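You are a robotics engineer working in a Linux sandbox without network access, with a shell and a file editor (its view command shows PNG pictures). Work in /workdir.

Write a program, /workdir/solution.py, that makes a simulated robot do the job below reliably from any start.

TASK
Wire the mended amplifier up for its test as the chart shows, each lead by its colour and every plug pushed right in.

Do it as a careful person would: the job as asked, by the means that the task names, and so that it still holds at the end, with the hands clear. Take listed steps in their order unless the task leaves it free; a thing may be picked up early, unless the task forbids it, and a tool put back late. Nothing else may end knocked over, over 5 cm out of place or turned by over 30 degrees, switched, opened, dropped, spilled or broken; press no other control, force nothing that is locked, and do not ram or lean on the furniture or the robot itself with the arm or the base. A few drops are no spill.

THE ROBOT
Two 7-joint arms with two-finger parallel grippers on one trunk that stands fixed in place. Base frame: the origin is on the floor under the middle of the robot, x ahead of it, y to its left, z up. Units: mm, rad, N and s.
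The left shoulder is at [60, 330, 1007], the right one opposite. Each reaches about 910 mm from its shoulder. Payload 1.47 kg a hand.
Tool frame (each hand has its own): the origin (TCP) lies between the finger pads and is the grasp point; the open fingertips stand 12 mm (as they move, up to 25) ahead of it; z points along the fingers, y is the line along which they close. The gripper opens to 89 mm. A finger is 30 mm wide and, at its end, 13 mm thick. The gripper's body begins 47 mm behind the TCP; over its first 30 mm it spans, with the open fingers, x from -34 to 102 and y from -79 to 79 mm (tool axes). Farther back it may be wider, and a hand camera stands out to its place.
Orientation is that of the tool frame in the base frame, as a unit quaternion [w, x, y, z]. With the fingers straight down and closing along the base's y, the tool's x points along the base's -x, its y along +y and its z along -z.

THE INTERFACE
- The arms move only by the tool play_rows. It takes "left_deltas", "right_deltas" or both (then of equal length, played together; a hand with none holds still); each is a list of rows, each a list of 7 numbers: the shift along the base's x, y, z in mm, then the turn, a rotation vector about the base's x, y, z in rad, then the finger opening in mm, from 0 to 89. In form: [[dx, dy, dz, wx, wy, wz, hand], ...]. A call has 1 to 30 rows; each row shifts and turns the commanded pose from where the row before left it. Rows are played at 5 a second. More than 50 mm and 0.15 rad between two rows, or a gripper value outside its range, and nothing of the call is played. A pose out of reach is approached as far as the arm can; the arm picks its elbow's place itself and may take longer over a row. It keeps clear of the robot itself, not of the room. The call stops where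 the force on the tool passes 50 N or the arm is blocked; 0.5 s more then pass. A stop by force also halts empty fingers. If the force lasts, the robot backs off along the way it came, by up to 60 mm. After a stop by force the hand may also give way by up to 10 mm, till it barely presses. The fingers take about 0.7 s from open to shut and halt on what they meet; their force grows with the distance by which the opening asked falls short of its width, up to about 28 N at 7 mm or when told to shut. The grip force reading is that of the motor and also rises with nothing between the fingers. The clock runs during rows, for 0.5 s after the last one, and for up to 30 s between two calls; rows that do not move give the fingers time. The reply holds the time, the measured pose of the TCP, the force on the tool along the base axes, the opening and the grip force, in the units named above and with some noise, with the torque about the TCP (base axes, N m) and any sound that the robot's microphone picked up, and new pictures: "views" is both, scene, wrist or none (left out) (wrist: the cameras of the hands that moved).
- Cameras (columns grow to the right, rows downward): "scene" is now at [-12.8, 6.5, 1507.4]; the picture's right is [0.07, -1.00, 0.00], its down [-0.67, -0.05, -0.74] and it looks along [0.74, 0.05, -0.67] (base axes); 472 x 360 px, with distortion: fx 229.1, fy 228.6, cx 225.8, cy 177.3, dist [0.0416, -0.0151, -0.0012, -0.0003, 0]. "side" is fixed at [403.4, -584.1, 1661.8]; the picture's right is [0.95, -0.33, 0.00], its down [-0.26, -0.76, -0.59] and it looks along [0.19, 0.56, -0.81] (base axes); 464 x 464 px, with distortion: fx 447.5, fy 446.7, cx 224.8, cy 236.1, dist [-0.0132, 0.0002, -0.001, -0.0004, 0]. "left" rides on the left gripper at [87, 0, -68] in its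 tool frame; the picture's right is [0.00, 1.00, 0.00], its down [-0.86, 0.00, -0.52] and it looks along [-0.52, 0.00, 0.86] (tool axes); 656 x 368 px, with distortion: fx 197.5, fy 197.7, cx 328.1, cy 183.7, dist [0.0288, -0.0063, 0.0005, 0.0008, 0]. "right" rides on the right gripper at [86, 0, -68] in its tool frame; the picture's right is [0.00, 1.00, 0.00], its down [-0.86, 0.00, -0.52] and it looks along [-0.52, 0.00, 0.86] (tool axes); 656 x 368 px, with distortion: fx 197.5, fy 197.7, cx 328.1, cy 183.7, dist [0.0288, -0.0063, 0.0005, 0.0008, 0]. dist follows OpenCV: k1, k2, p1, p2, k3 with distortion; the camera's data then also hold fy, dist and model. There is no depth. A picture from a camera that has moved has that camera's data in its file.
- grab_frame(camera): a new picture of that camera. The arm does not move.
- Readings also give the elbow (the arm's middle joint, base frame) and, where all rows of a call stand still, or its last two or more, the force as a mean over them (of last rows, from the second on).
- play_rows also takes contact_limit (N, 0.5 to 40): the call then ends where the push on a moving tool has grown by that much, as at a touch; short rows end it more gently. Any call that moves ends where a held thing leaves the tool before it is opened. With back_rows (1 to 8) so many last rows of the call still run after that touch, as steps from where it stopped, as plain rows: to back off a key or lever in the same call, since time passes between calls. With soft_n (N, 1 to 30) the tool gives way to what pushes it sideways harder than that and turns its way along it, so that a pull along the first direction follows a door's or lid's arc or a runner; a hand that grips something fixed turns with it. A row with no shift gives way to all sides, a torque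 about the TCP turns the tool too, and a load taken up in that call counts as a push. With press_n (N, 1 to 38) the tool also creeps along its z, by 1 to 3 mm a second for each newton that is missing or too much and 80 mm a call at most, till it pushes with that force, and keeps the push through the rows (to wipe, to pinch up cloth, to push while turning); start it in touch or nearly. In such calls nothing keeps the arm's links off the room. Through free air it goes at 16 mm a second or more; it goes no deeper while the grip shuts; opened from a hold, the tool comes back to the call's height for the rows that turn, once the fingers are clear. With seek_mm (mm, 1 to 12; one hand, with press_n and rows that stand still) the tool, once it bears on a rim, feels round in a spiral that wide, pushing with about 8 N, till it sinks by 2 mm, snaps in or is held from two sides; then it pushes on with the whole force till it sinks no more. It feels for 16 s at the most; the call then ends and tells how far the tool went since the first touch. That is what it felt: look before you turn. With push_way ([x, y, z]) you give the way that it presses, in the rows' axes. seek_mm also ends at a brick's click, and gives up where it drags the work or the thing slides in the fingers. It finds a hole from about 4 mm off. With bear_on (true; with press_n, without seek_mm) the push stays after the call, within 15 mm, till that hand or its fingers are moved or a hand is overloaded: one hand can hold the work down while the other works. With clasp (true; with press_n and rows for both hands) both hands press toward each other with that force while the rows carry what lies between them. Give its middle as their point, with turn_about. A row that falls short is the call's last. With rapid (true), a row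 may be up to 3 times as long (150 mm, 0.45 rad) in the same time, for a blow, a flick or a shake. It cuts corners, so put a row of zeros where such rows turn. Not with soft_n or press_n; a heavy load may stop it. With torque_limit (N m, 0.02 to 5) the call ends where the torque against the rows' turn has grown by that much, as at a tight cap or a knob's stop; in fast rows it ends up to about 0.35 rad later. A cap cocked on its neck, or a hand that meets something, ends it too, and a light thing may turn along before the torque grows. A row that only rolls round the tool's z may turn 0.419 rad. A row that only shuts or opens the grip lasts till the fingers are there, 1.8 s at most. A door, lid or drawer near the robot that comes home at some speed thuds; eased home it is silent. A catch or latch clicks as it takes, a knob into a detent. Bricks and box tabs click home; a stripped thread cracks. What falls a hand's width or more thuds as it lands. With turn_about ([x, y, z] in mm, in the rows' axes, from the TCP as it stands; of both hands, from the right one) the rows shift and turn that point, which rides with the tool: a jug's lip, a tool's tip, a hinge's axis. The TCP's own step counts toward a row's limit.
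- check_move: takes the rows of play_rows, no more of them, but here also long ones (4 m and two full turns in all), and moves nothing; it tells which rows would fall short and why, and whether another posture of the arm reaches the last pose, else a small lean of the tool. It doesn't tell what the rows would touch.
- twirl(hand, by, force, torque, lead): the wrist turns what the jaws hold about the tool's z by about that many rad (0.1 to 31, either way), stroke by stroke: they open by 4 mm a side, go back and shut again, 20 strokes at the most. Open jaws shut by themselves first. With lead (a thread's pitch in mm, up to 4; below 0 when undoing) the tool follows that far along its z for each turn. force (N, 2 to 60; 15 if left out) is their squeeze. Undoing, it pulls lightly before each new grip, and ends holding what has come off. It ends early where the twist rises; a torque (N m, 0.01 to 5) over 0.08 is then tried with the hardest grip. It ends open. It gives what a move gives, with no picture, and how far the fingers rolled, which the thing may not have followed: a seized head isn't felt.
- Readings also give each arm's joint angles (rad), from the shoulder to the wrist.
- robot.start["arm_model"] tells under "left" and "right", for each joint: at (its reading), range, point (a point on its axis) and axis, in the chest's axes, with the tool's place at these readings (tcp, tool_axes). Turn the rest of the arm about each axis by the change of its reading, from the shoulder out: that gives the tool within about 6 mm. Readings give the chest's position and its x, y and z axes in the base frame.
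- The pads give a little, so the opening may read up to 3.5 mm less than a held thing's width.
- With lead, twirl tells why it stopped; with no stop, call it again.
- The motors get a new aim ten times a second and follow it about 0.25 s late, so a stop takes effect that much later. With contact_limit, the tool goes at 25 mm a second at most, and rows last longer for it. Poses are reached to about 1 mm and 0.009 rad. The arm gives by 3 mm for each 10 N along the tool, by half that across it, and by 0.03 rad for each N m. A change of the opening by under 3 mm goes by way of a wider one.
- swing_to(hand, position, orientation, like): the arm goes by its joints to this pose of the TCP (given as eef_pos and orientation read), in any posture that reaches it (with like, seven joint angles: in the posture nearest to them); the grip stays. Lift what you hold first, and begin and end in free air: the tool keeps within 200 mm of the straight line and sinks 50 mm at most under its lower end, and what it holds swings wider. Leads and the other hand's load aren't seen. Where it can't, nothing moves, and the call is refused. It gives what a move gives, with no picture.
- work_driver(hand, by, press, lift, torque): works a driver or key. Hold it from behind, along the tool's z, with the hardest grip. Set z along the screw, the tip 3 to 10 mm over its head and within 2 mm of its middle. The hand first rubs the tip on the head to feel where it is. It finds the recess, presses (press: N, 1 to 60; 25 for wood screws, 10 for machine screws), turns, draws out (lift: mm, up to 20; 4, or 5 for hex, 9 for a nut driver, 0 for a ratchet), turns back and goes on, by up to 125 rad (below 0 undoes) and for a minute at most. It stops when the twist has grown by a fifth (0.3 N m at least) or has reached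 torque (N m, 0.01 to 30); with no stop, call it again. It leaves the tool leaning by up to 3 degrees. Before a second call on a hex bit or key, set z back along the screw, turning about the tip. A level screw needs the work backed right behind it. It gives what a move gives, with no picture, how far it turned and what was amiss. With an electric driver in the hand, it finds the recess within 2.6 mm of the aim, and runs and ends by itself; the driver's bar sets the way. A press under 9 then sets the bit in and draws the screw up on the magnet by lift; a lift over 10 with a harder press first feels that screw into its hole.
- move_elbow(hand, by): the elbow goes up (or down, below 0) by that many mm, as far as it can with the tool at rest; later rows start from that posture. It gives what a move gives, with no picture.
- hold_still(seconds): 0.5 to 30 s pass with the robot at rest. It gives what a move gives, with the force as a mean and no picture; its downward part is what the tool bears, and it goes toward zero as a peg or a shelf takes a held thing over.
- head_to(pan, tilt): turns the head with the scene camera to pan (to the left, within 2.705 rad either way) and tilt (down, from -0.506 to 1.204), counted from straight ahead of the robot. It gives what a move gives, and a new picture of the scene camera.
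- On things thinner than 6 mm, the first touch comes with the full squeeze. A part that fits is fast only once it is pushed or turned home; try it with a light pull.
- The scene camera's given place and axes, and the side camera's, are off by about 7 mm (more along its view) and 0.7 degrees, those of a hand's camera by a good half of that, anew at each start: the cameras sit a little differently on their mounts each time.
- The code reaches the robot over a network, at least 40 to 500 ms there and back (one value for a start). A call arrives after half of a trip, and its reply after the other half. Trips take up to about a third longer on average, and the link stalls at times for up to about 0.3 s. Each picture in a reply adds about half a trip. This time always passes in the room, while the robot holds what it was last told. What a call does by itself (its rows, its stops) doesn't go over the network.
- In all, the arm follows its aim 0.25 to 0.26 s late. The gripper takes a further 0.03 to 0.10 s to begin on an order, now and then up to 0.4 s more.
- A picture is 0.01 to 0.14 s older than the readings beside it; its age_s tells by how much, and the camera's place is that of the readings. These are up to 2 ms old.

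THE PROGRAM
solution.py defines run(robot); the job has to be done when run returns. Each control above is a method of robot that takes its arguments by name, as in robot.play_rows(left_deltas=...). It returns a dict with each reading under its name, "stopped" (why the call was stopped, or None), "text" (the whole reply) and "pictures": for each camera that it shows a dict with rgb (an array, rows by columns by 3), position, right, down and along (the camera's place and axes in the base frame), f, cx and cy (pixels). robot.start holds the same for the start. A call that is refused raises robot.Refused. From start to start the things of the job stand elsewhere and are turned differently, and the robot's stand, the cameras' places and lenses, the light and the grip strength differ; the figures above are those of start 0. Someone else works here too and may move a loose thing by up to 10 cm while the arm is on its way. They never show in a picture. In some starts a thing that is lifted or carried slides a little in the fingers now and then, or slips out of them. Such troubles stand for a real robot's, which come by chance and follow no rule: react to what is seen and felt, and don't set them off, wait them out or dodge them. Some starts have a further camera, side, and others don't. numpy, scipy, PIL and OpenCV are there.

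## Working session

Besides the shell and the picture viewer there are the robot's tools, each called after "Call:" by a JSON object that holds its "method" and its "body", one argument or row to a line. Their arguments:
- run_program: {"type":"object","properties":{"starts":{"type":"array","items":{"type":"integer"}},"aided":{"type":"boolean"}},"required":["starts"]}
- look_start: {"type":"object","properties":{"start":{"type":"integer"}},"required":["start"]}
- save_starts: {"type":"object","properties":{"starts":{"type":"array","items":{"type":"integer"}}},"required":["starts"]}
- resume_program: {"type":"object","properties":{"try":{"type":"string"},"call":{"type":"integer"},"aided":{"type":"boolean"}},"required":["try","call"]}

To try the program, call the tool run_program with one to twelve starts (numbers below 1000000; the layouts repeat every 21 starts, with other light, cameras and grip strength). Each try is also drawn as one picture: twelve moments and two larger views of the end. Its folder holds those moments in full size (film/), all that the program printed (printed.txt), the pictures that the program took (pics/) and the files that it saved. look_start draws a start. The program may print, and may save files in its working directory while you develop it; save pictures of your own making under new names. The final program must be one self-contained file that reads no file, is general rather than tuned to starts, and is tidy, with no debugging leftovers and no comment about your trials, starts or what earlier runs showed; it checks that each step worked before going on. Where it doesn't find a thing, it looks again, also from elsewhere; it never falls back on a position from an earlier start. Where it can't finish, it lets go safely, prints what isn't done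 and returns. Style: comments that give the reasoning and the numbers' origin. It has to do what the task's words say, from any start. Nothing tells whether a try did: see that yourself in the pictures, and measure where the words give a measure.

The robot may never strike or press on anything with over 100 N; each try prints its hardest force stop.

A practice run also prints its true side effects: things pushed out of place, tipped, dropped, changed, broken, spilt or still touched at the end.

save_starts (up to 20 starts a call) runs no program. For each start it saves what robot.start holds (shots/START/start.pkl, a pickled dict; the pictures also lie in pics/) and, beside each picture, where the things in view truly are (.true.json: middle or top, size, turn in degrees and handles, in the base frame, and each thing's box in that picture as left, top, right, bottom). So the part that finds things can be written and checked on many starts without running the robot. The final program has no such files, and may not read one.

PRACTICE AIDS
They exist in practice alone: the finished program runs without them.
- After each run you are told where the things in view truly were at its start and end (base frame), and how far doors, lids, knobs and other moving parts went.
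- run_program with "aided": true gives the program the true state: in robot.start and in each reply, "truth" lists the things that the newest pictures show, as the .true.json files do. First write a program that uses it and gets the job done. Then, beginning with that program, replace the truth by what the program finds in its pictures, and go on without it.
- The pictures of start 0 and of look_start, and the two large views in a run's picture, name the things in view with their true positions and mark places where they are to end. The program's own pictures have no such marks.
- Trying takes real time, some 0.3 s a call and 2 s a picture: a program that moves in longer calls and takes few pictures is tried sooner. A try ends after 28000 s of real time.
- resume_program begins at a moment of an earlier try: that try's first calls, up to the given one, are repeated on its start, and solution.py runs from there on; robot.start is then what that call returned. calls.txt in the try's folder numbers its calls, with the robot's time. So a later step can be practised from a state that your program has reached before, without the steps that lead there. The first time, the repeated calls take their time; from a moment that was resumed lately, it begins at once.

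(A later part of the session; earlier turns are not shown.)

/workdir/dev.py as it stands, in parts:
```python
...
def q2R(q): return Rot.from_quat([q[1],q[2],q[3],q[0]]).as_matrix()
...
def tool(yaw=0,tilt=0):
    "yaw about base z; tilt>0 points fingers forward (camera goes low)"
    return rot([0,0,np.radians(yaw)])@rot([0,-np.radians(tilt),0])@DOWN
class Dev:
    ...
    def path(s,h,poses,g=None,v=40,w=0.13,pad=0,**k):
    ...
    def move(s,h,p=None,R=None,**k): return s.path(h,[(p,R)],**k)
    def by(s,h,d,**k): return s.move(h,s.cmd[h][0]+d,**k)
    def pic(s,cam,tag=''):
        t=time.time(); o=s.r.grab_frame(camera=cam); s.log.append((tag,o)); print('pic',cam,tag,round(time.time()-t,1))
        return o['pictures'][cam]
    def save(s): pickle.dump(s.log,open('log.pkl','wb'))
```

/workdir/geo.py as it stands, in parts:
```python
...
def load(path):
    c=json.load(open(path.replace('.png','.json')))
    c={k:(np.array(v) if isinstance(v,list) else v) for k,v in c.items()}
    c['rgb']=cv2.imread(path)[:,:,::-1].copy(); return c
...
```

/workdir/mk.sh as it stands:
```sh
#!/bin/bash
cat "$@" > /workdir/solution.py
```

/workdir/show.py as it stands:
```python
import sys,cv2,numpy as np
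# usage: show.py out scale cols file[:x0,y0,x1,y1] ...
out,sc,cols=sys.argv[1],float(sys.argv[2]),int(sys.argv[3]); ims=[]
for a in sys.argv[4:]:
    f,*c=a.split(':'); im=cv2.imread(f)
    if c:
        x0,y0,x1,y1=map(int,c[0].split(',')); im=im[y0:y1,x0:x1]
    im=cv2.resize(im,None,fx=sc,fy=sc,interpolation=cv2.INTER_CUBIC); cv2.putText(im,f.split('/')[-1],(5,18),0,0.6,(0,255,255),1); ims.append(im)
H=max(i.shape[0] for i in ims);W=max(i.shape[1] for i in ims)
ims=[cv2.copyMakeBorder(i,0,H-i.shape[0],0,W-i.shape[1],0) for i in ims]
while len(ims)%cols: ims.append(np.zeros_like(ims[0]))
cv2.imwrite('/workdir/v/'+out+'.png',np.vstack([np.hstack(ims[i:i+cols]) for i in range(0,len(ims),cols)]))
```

View /workdir/v/a.png

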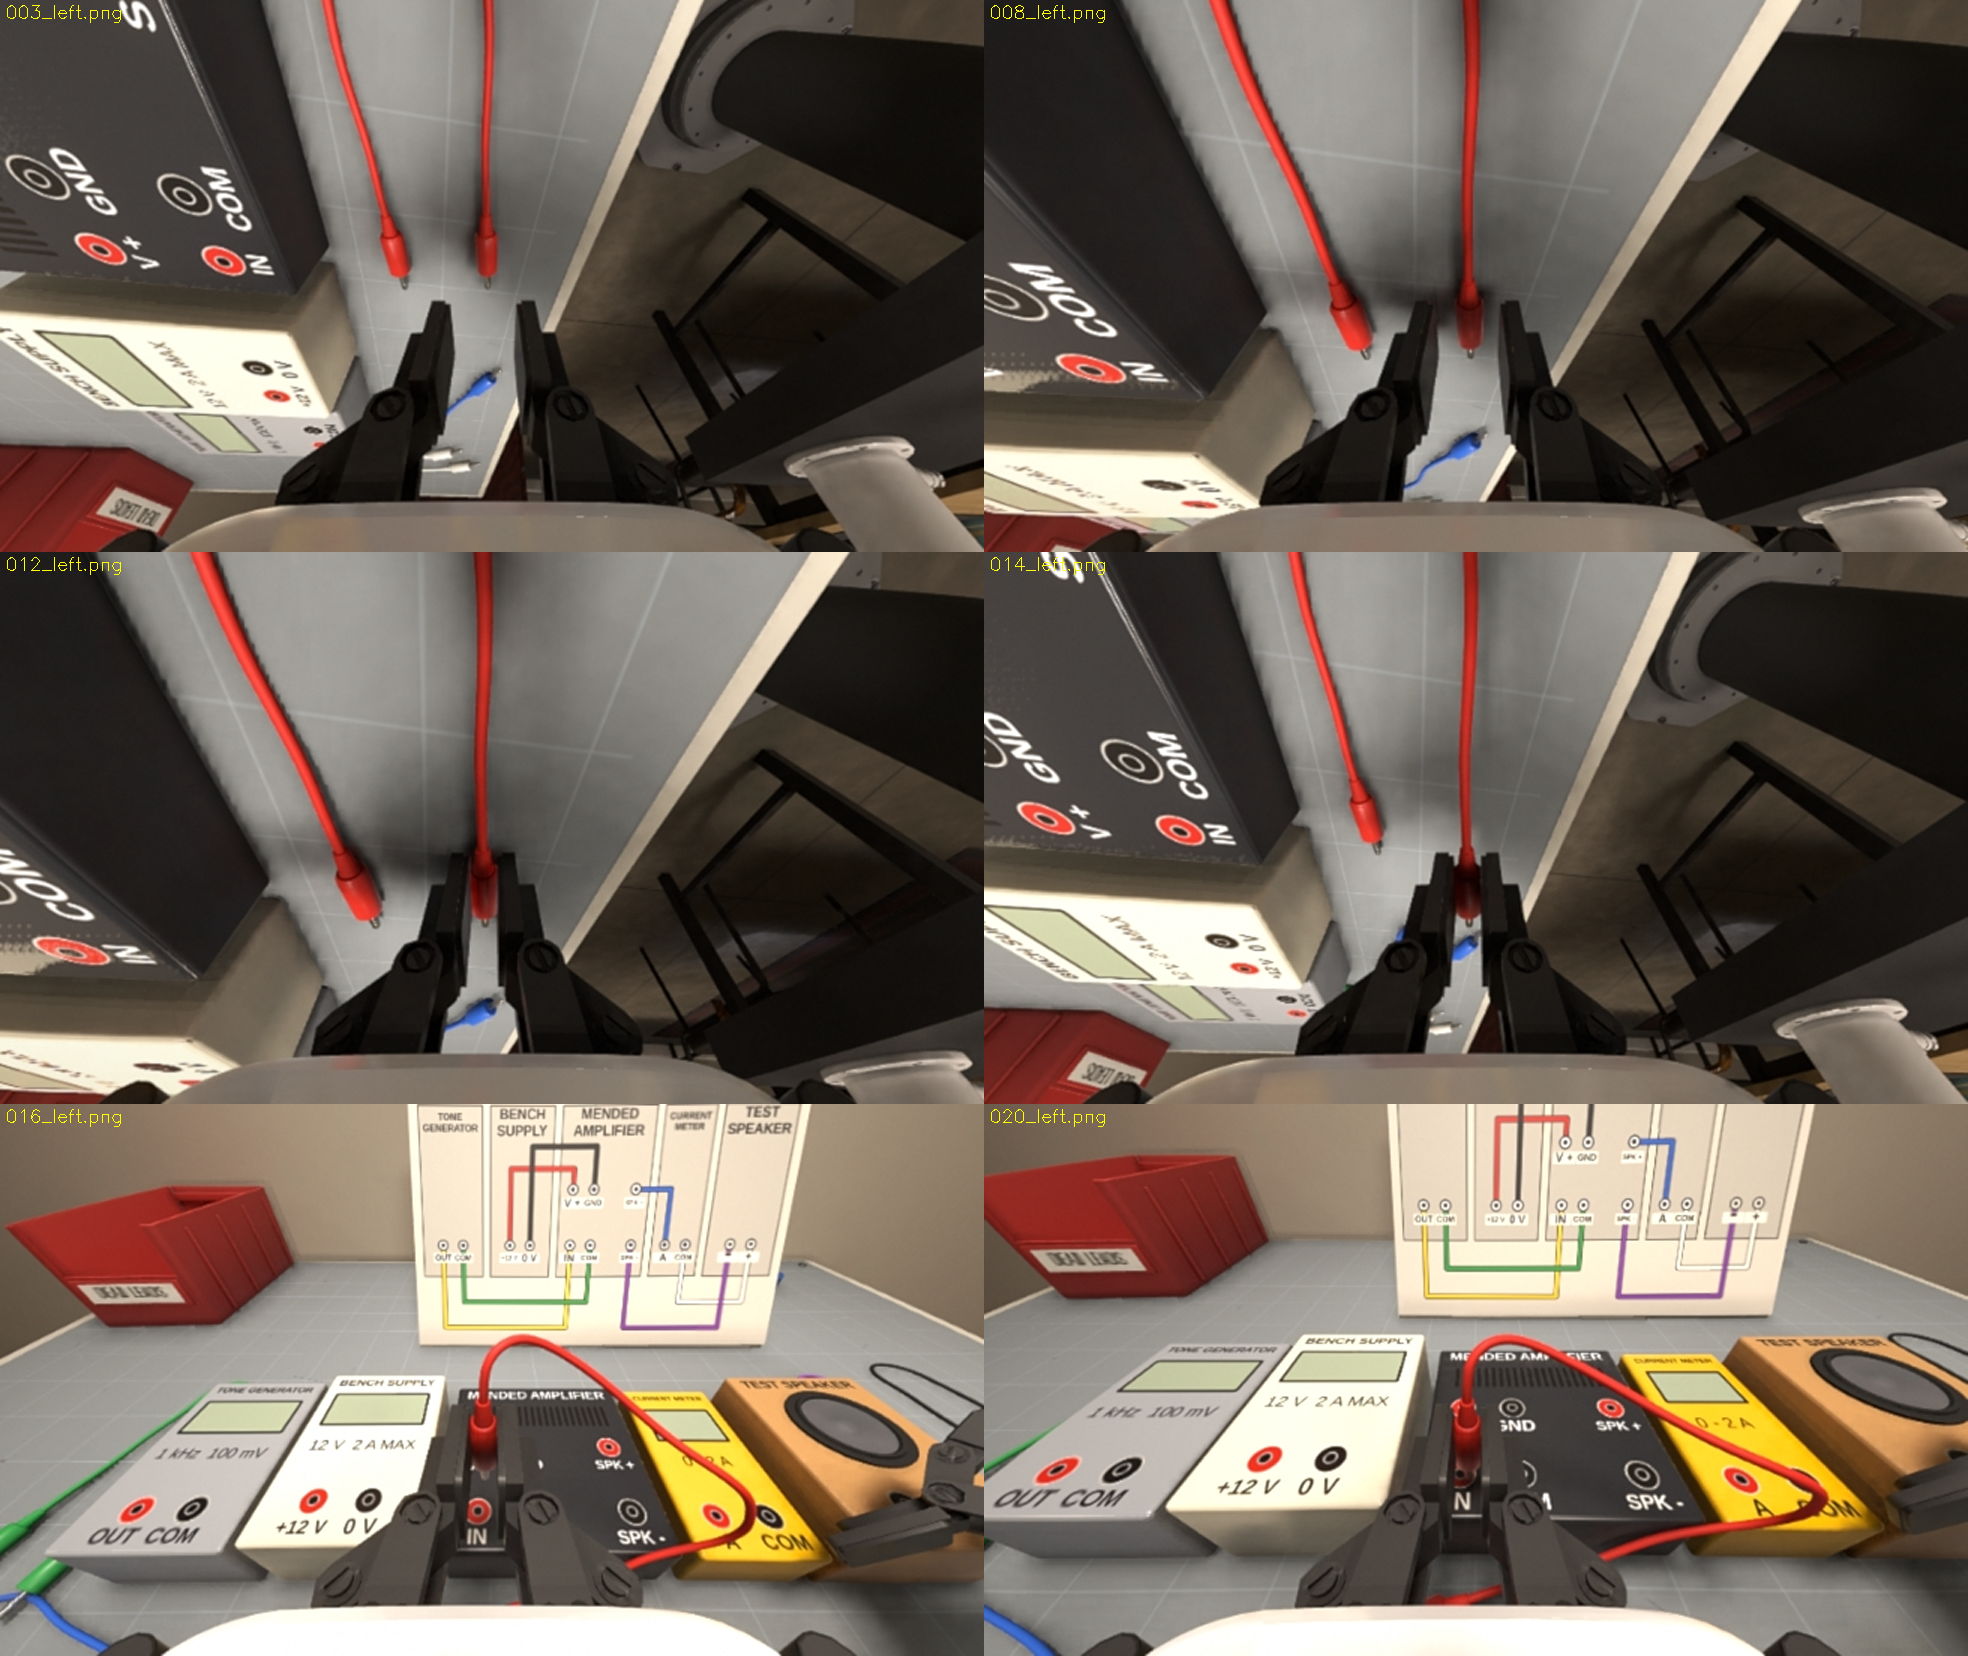

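View /workdir/v/b.png

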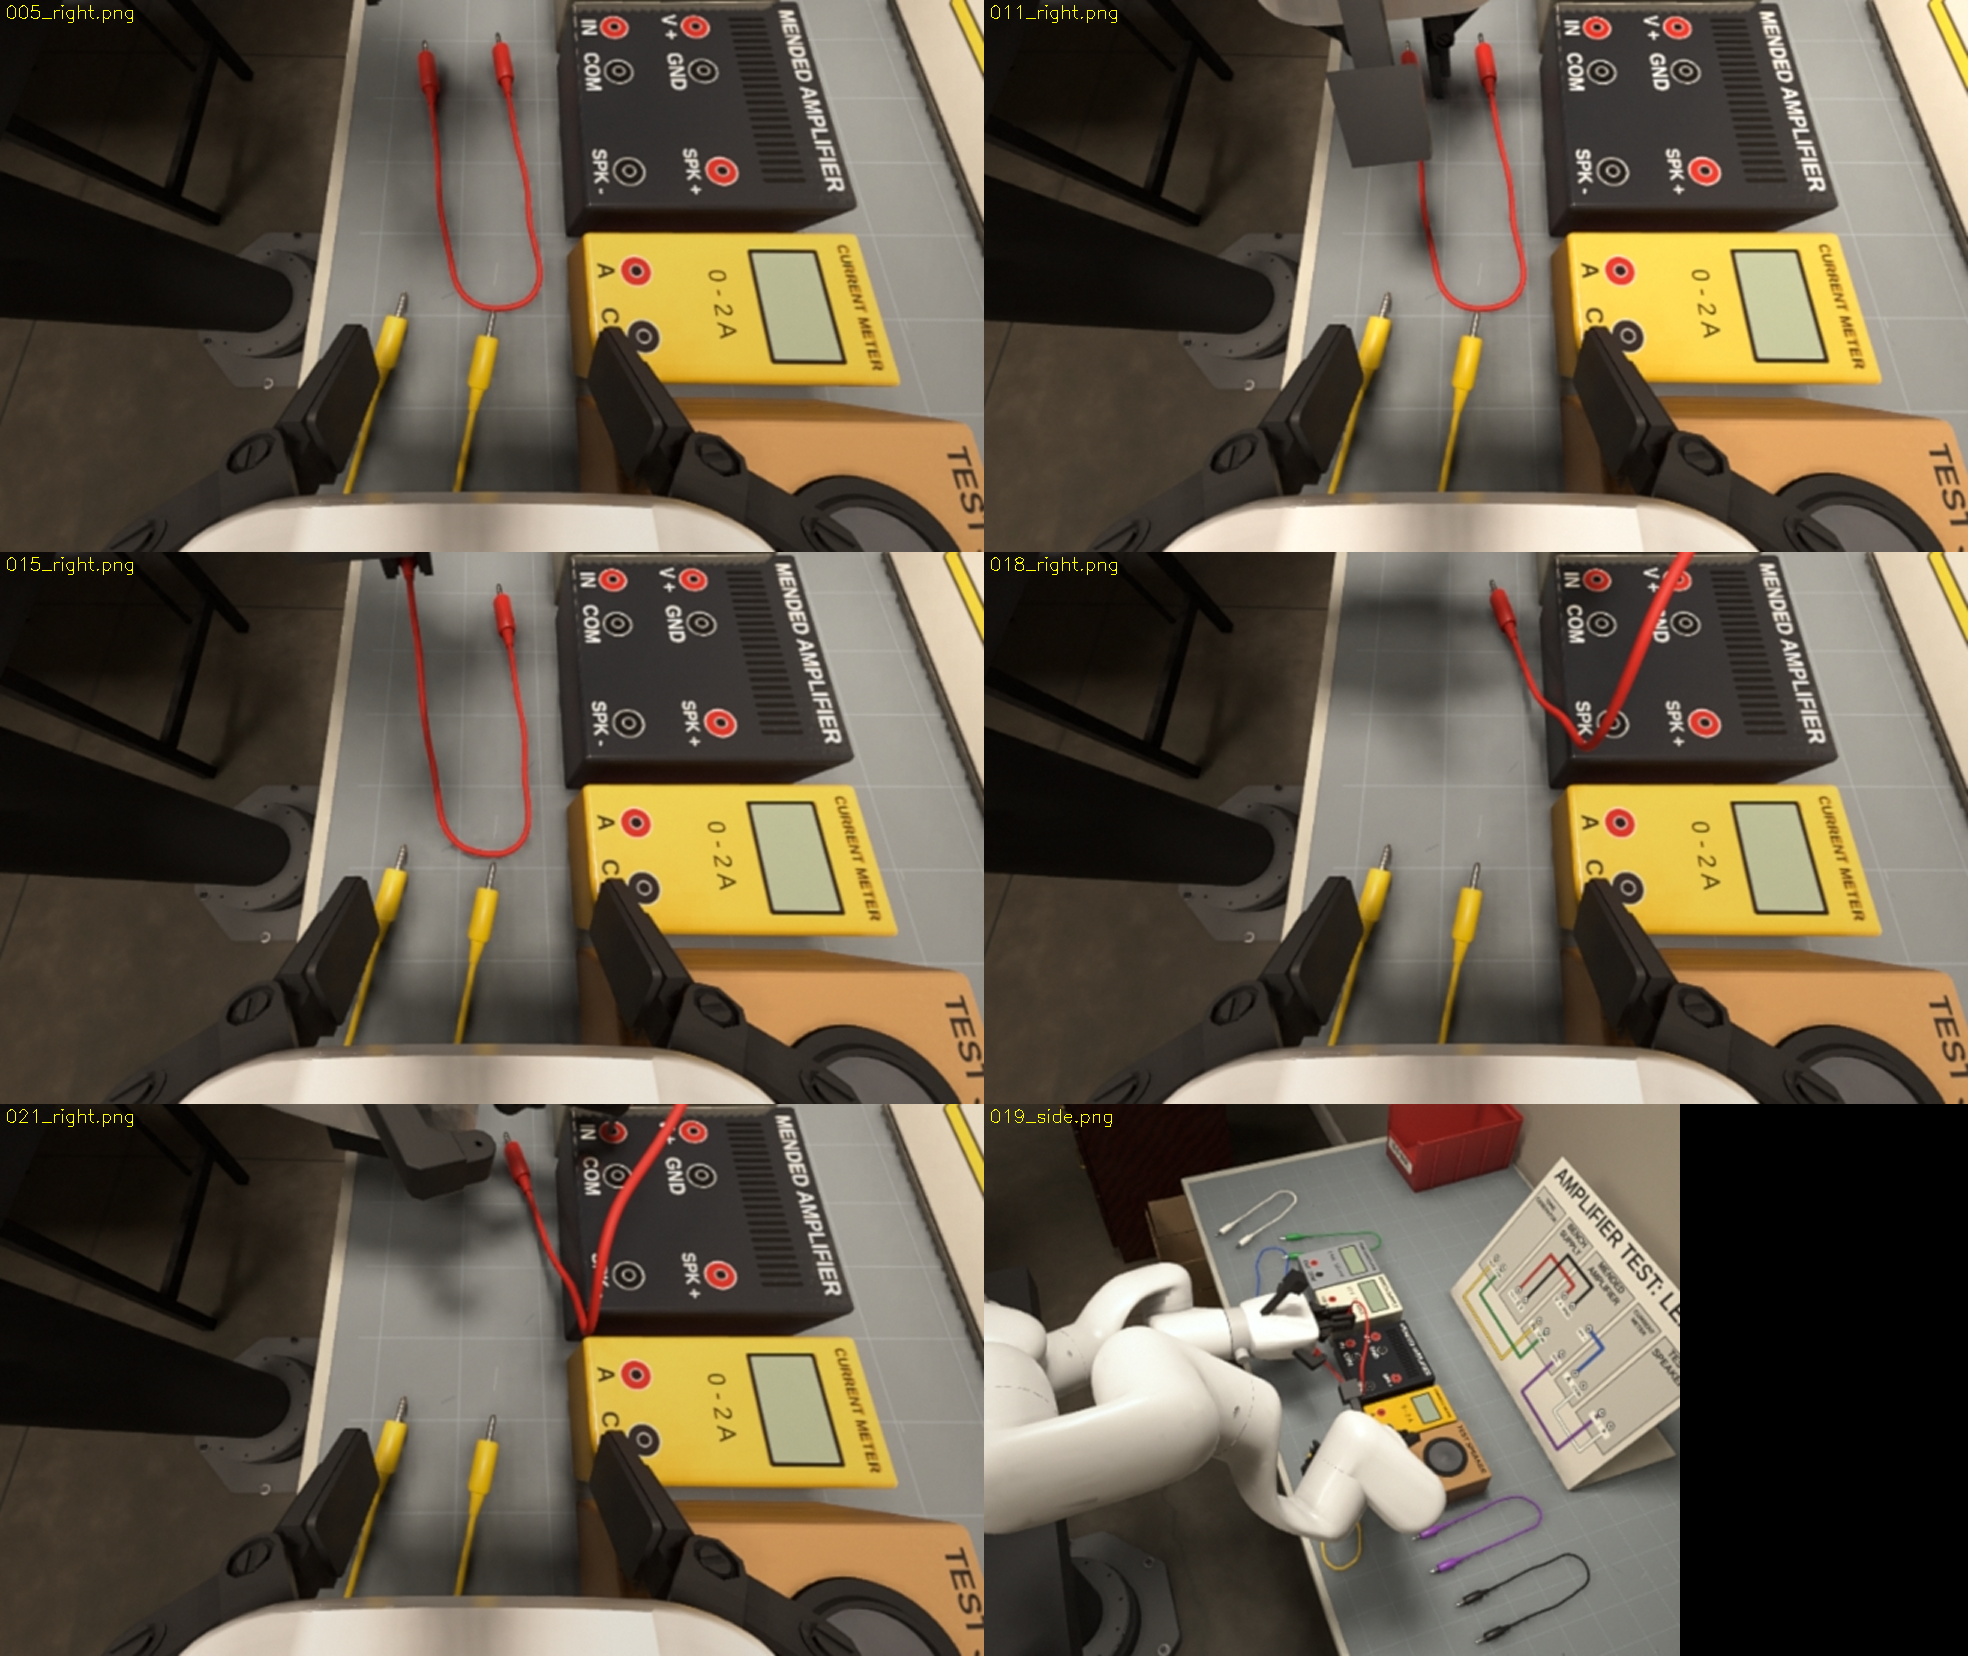

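```bash
cd /workdir; cat >> dev.py <<'E'
def truth(o,name):
    for t in o.get('truth') or []:
        if name in t['name']: print('   T',{k:v for k,v in t.items() if k not in('box','size')})
E
cat > e3.py <<'E'
def run(robot):
    d=Dev(robot); L='left';Rr='right'
    d.path(Rr,[([600,-130,900],None),([690,-60,850],tool(-90,-70))],views='wrist')
    for i in range(14):
        o=d.by(L,[0,0,-2],pad=2)
        if o['left_force'][2]>18: break
    o=d.move(L,pad=1,views='wrist'); truth(o,'red'); d.pic(Rr)
    d.by(L,[0,0,3],pad=2)
    o=d.move(L,g=19,pad=3,views='wrist'); truth(o,'red')
    o=d.by(L,[-50,0,10],views='wrist'); truth(o,'red'); d.pic(Rr)
    d.save()
E
./mk.sh dev.py e3.py
```

```text
(no output)
```

Call:
{"method": "resume_program", "body": {
  "try": "003_start0",
  "call": 17,
  "aided": true
}}

```text
start 0: the program ran to its end; ended at 48 s after 16 calls; force stops 0; side effects: none; picture: runs/004_start0/film.png
truly, at the start (base frame, mm): red test lead middle [598.0, -33.0, 745.0]; red plug middle [608.0, 77.0, 748.0], turned -172.0 degrees; red plug middle [557.0, 70.0, 748.0], turned -172.0 degrees; black test lead middle [790.0, -398.0, 745.0]; black plug middle [681.0, -382.0, 748.0], turned -85.0 degrees; black plug middle [685.0, -434.0, 748.0], turned -85.0 degrees; yellow test lead middle [552.0, -221.0, 745.0]; yellow plug middle [599.0, -121.0, 748.0], turned 168.0 degrees; yellow plug middle [548.0, -110.0, 748.0], turned 168.0 degrees; green test lead middle [759.0, 319.0, 745.0]; green plug middle [659.0, 366.0, 748.0], turned -102.0 degrees; green plug middle [648.0, 315.0, 748.0], turned -102.0 degrees; blue test lead middle [602.0, 289.0, 745.0]; blue plug middle [539.0, 201.0, 748.0], turned -26.0 degrees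; blue plug middle [586.0, 178.0, 748.0], turned -26.0 degrees; white test lead middle [646.0, 458.0, 745.0]
truly, at the end (base frame, mm): red test lead middle [652.0, -28.0, 768.0]; red plug middle [617.0, 81.0, 748.0], turned -161.0 degrees; red plug middle [668.0, 53.0, 790.0], turned -138.0 degrees; black test lead middle [790.0, -398.0, 745.0]; black plug middle [681.0, -382.0, 748.0], turned -85.0 degrees; black plug middle [685.0, -434.0, 748.0], turned -85.0 degrees; yellow test lead middle [552.0, -221.0, 745.0]; yellow plug middle [599.0, -121.0, 748.0], turned 168.0 degrees; yellow plug middle [548.0, -110.0, 748.0], turned 168.0 degrees; green test lead middle [759.0, 319.0, 745.0]; green plug middle [659.0, 366.0, 748.0], turned -102.0 degrees; green plug middle [648.0, 315.0, 748.0], turned -102.0 degrees; blue test lead middle [602.0, 289.0, 745.0]; blue plug middle [539.0, 201.0, 748.0], turned -26.0 degrees; blue plug middle [586.0, 178.0, 748.0], turned -26.0 degrees; white test lead middle [646.0, 458.0, 745.0]
8, 14.0] T=[0.04, -0.21, 0.03] w=11.6 gf=28.1 q=[ 1.67  1.67 -1.15  2.08  0.56 -0.48  1.2 ]
left t=40.4 real=1.8 p=[643.6  49.8 820.1] err=[-0.9  0.  12.1] aerr=[-0.24 -1.31 -0.06] F=[-3.3, 0.0, 16.1] T=[0.04, -0.21, 0.02] w=11.6 gf=27.8 q=[ 1.67  1.67 -1.15  2.08  0.57 -0.49  1.2 ]
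left t=41.6 real=1.3 p=[643.6  49.7 820. ] err=[-0.9 -0.1 14. ] aerr=[-0.32 -1.47  0.03] F=[-5.4, 1.8, 19.0] T=[0.07, -0.26, 0.07] w=11.6 gf=28.0 q=[ 1.68  1.68 -1.15  2.08  0.58 -0.48  1.2 ]
left t=42.7 real=2.6 p=[643.6  49.7 820. ] err=[-0.9 -0.1 14. ] aerr=[-0.32 -1.47  0.03] F=[-4.6, 1.9, 19.1] T=[0.07, -0.28, 0.04] w=11.6 gf=27.9 q=[ 1.68  1.68 -1.15  2.08  0.58 -0.48  1.2 ]
   T {'name': 'red test lead', 'centre': [648.0, -11.0, 805.0], 'corners': [[640.0, -73.0, 804.0], [642.0, -72.0, 795.0], [667.0, 49.0, 852.0], [626.0, 53.0, 748.0]], 'top_z': 858.0}
   T {'name': 'red plug', 'centre': [617.0, 81.0, 748.0], 'yaw': 18.0, 'tilt': 90, 'foot_top_z': [742.0, 754.0]}
   T {'name': 'red plug', 'centre': [666.0, 50.0, 805.0], 'yaw': -90.0, 'tilt': 1, 'foot_top_z': [784.0, 826.0]}
pic right  1.3
left t=44.1 real=1.8 p=[643.9  49.6 820.1] err=[-0.6 -0.2 11.1] aerr=[-0.17 -1.14 -0.15] F=[-2.5, 1.0, 15.3] T=[0.04, -0.24, 0.04] w=11.6 gf=28.1 q=[ 1.67  1.67 -1.15  2.08  0.57 -0.48  1.2 ]
left t=46.4 real=6.0 p=[644.1  49.7 819.2] err=[-0.4 -0.1 10.2] aerr=[-0.16 -1.14  0.01] F=[0.6, 0.9, 0.3] T=[0.0, -0.01, -0.02] w=18.6 gf=0.1 q=[ 1.67  1.68 -1.15  2.08  0.58 -0.48  1.2 ]
   T {'name': 'red test lead', 'centre': [652.0, -28.0, 768.0], 'corners': [[636.0, -90.0, 770.0], [637.0, -90.0, 761.0], [688.0, 31.0, 790.0], [627.0, 53.0, 748.0]], 'top_z': 793.0}
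   T {'name': 'red plug', 'centre': [617.0, 81.0, 748.0], 'yaw': -161.0, 'tilt': 90, 'foot_top_z': [742.0, 754.0]}
   T {'name': 'red plug', 'centre': [667.0, 53.0, 790.0], 'yaw': -137.0, 'tilt': 90, 'foot_top_z': [782.0, 798.0]}
left t=47.5 real=3.5 p=[593.8  51.1 819.1] err=[-0.7  1.3  0.1] aerr=[-0.19  0.07 -0.31] F=[-0.5, 1.2, 0.3] T=[0.0, 0.0, 0.0] w=18.6 gf=0.0 q=[ 1.81  1.61 -1.1   2.24  0.6  -0.51  1.18]
   T {'name': 'red test lead', 'centre': [652.0, -28.0, 768.0], 'corners': [[637.0, -90.0, 770.0], [637.0, -90.0, 761.0], [688.0, 31.0, 790.0], [627.0, 53.0, 748.0]], 'top_z': 793.0}
   T {'name': 'red plug', 'centre': [617.0, 81.0, 748.0], 'yaw': -161.0, 'tilt': 90, 'foot_top_z': [742.0, 754.0]}
   T {'name': 'red plug', 'centre': [667.0, 53.0, 790.0], 'yaw': -137.0, 'tilt': 90, 'foot_top_z': [782.0, 798.0]}
pic right  1.5
```

```bash
cd /workdir; cut -c1-150 runs/004_start0/printed.txt | head -14; P=runs/004_start0/pics; ls $P | grep png; python3 show.py a 1.5 2 $(ls $P/*.png | tail -n 6)
```

```text
right t=30.4 real=6.0 p=[691.7 -61.5 849.9] err=[ 1.7 -1.5 -0.1] aerr=[0.08 0.27 0.19] F=[-0.1, -1.1, 0.1] T=[0.03, 0.01, 0.0] w=88.6 gf=0.1 q=[ 0.34 
left t=31.7 real=2.0 p=[644.3  49.8 822.4] err=[-0.2  0.   0.4] aerr=[ 0.07  0.   -0.09] F=[-0.1, 0.4, -0.3] T=[-0.06, 0.0, -0.02] w=11.6 gf=28.4 q=[ 
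left t=32.9 real=2.4 p=[644.3  50.  820.8] err=[-0.2  0.2  0.8] aerr=[ 0.07 -0.09 -0.09] F=[-0.7, 0.5, 1.8] T=[-0.01, -0.06, 0.01] w=11.6 gf=28.7 q=[ 
left t=34.2 real=1.5 p=[644.2  50.  820.7] err=[-0.3  0.2  2.7] aerr=[ 0.   -0.34 -0.  ] F=[-1.6, 1.2, 5.6] T=[0.03, -0.05, 0.01] w=11.6 gf=28.0 q=[ 1
left t=35.4 real=1.6 p=[644.2  50.1 820.7] err=[-0.3  0.3  4.7] aerr=[-0.1  -0.5  -0.24] F=[-0.8, 0.1, 6.6] T=[-0.02, -0.16, -0.02] w=11.6 gf=27.8 q=[
left t=36.6 real=1.6 p=[644.1  50.  820.6] err=[-0.4  0.2  6.6] aerr=[-0.16 -0.66  0.01] F=[-1.2, 2.1, 9.0] T=[0.04, -0.12, 0.03] w=11.6 gf=27.8 q=[ 1
left t=37.9 real=1.7 p=[644.   50.  820.4] err=[-0.5  0.2  8.4] aerr=[-0.16 -0.82  0.01] F=[-2.5, 0.0, 11.6] T=[0.04, -0.13, 0.02] w=11.6 gf=28.2 q=[ 
left t=39.2 real=2.2 p=[643.9  50.  820.3] err=[-0.6  0.2 10.3] aerr=[-0.16 -0.98  0.01] F=[-4.4, 1.8, 14.0] T=[0.04, -0.21, 0.03] w=11.6 gf=28.1 q=[ 
left t=40.4 real=1.8 p=[643.6  49.8 820.1] err=[-0.9  0.  12.1] aerr=[-0.24 -1.31 -0.06] F=[-3.3, 0.0, 16.1] T=[0.04, -0.21, 0.02] w=11.6 gf=27.8 q=[ 
left t=41.6 real=1.3 p=[643.6  49.7 820. ] err=[-0.9 -0.1 14. ] aerr=[-0.32 -1.47  0.03] F=[-5.4, 1.8, 19.0] T=[0.07, -0.26, 0.07] w=11.6 gf=28.0 q=[ 
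left t=42.7 real=2.6 p=[643.6  49.7 820. ] err=[-0.9 -0.1 14. ] aerr=[-0.32 -1.47  0.03] F=[-4.6, 1.9, 19.1] T=[0.07, -0.28, 0.04] w=11.6 gf=27.9 q=[ 
   T {'name': 'red test lead', 'centre': [648.0, -11.0, 805.0], 'corners': [[640.0, -73.0, 804.0], [642.0, -72.0, 795.0], [667.0, 49.0, 852.0], [626.0
   T {'name': 'red plug', 'centre': [617.0, 81.0, 748.0], 'yaw': 18.0, 'tilt': 90, 'foot_top_z': [742.0, 754.0]}
   T {'name': 'red plug', 'centre': [666.0, 50.0, 805.0], 'yaw': -90.0, 'tilt': 1, 'foot_top_z': [784.0, 826.0]}
022_right.png
023_right.png
035_left.png
036_right.png
039_left.png
040_left.png
041_right.png
```

View /workdir/v/a.png

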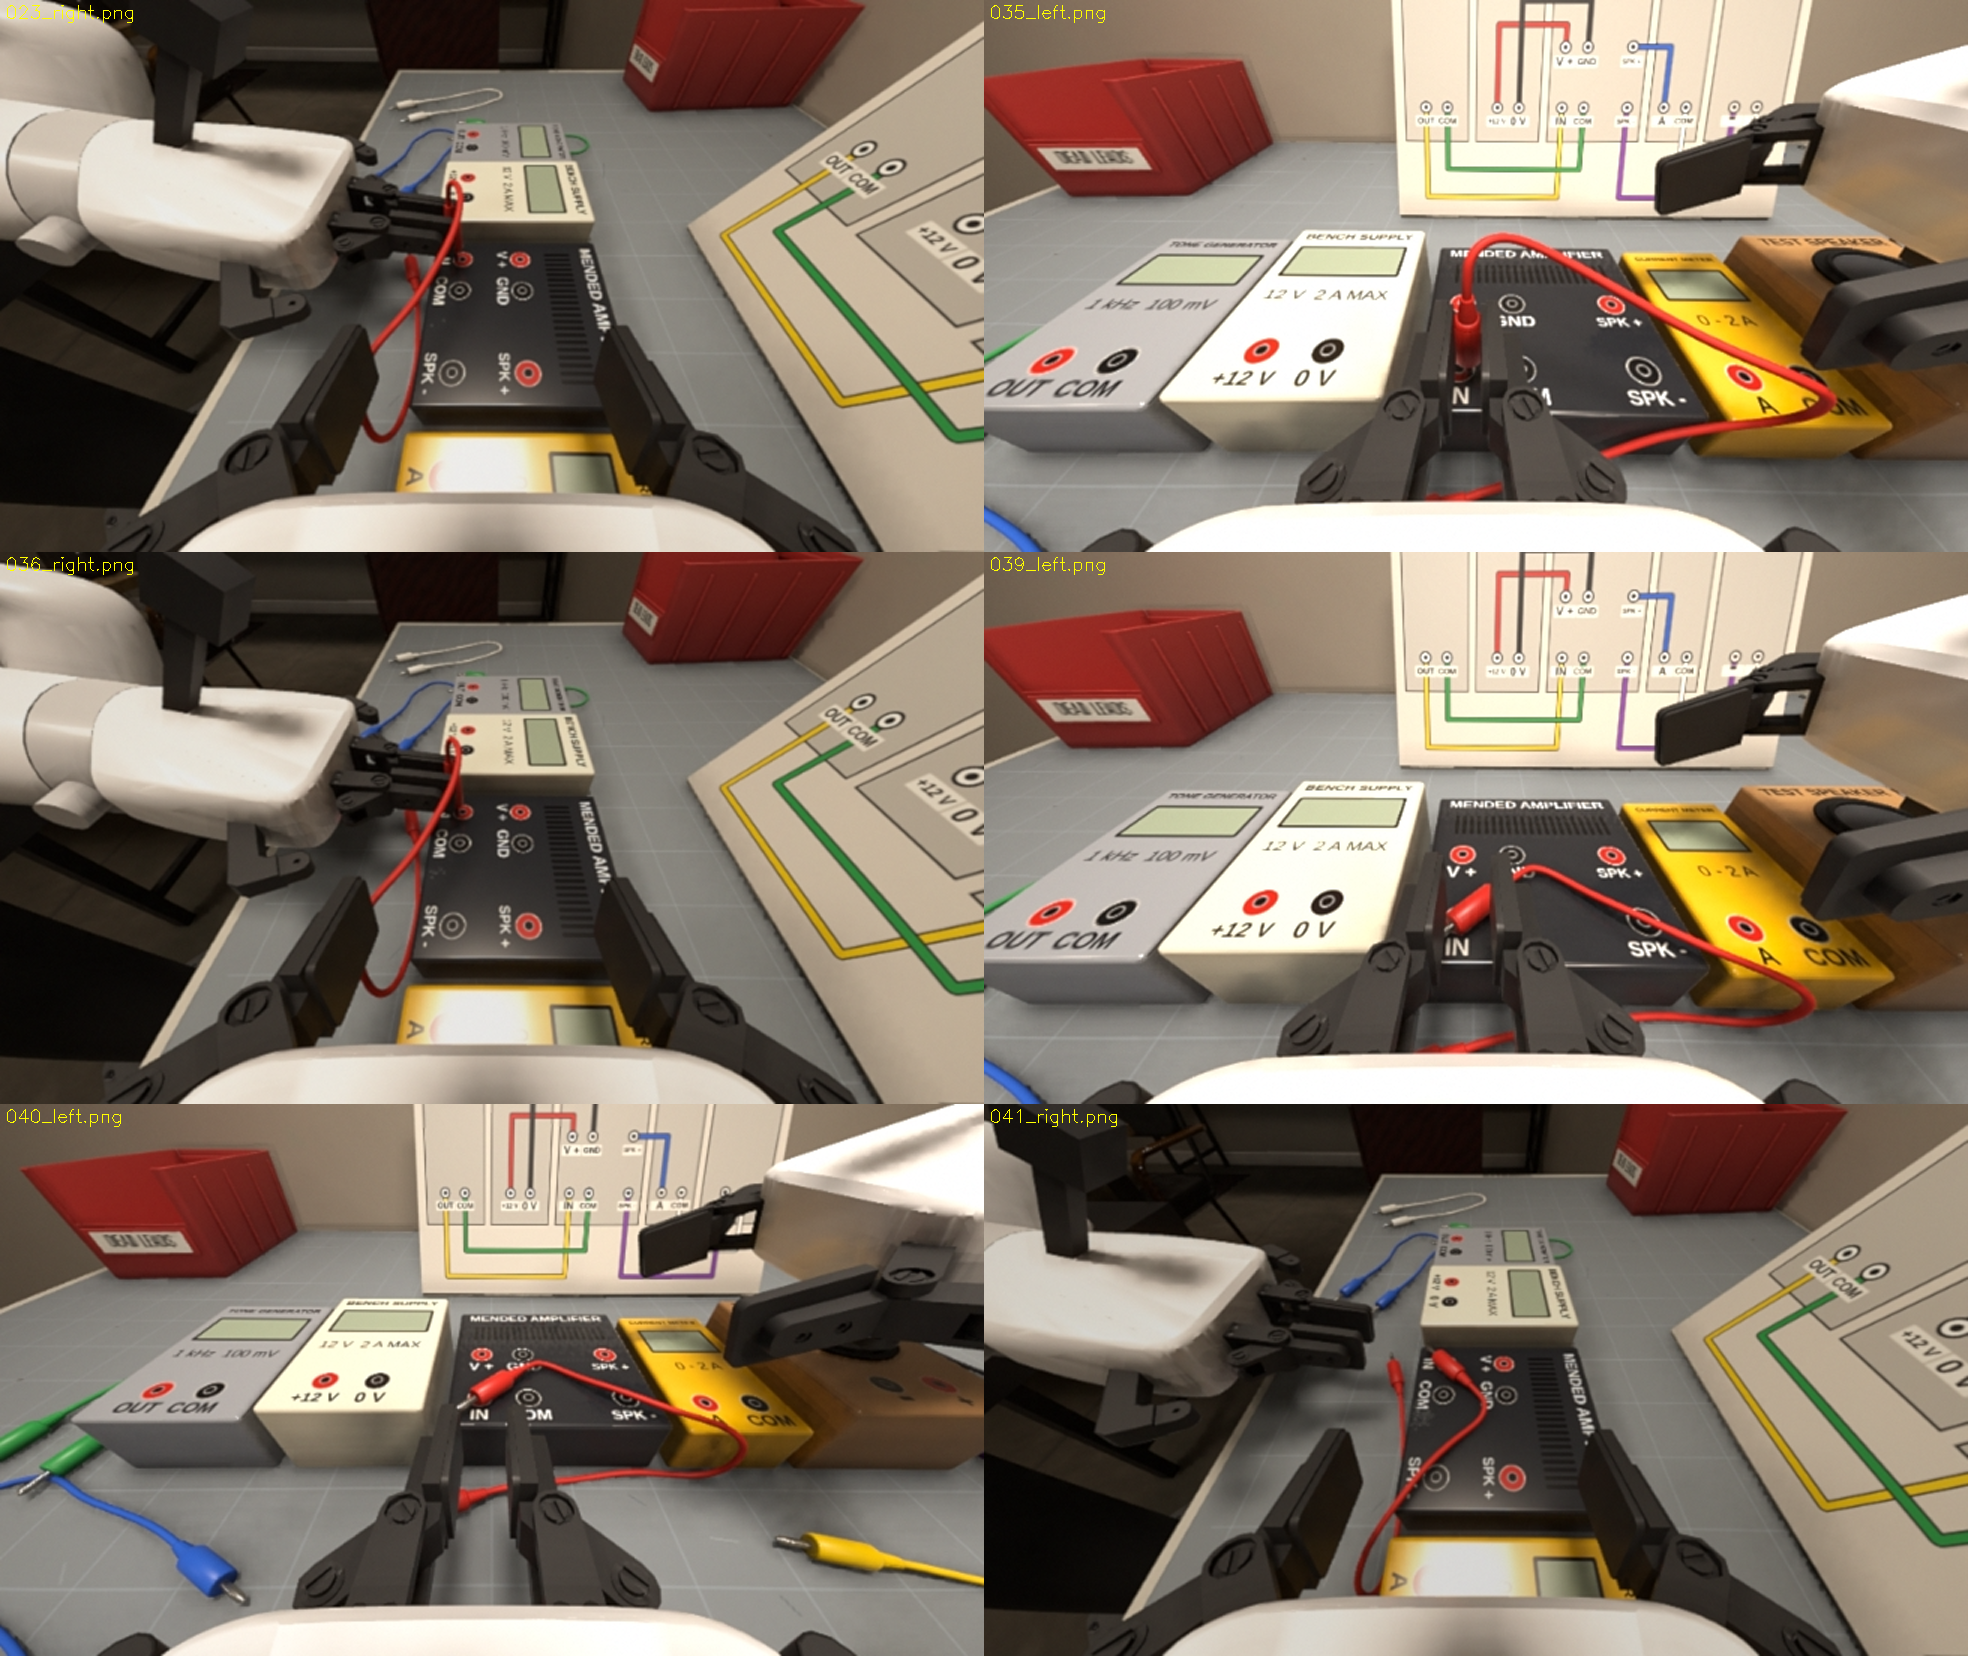

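```bash
cd /workdir; P=runs/004_start0/pics; python3 show.py a 8 2 $P/035_left.png:280,180,380,290 $P/036_right.png:260,110,360,220 $P/040_left.png:280,150,380,230 runs/003_start0/pics/008_left.png:10,200,130,290
python3 - <<'E'
from geo import *
import pickle
L=pickle.load(open('runs/004_start0/log.pkl','rb'))
from dev import *
for t,o in L:
    if o.get('pictures') and 'left' in o['pictures']:
        c=o['pictures']['left']; R=q2R(o['left_orientation']); print(R.T@(c['position']-o['left_eef_pos']), R.T@c['along'])
E
```

```text
[ 86.88   0.21 -67.88] [-0.52 -0.    0.86]
[ 86.69   0.25 -68.4 ] [-0.52 -0.    0.86]
[ 86.82   0.21 -68.07] [-0.52  0.    0.86]
```

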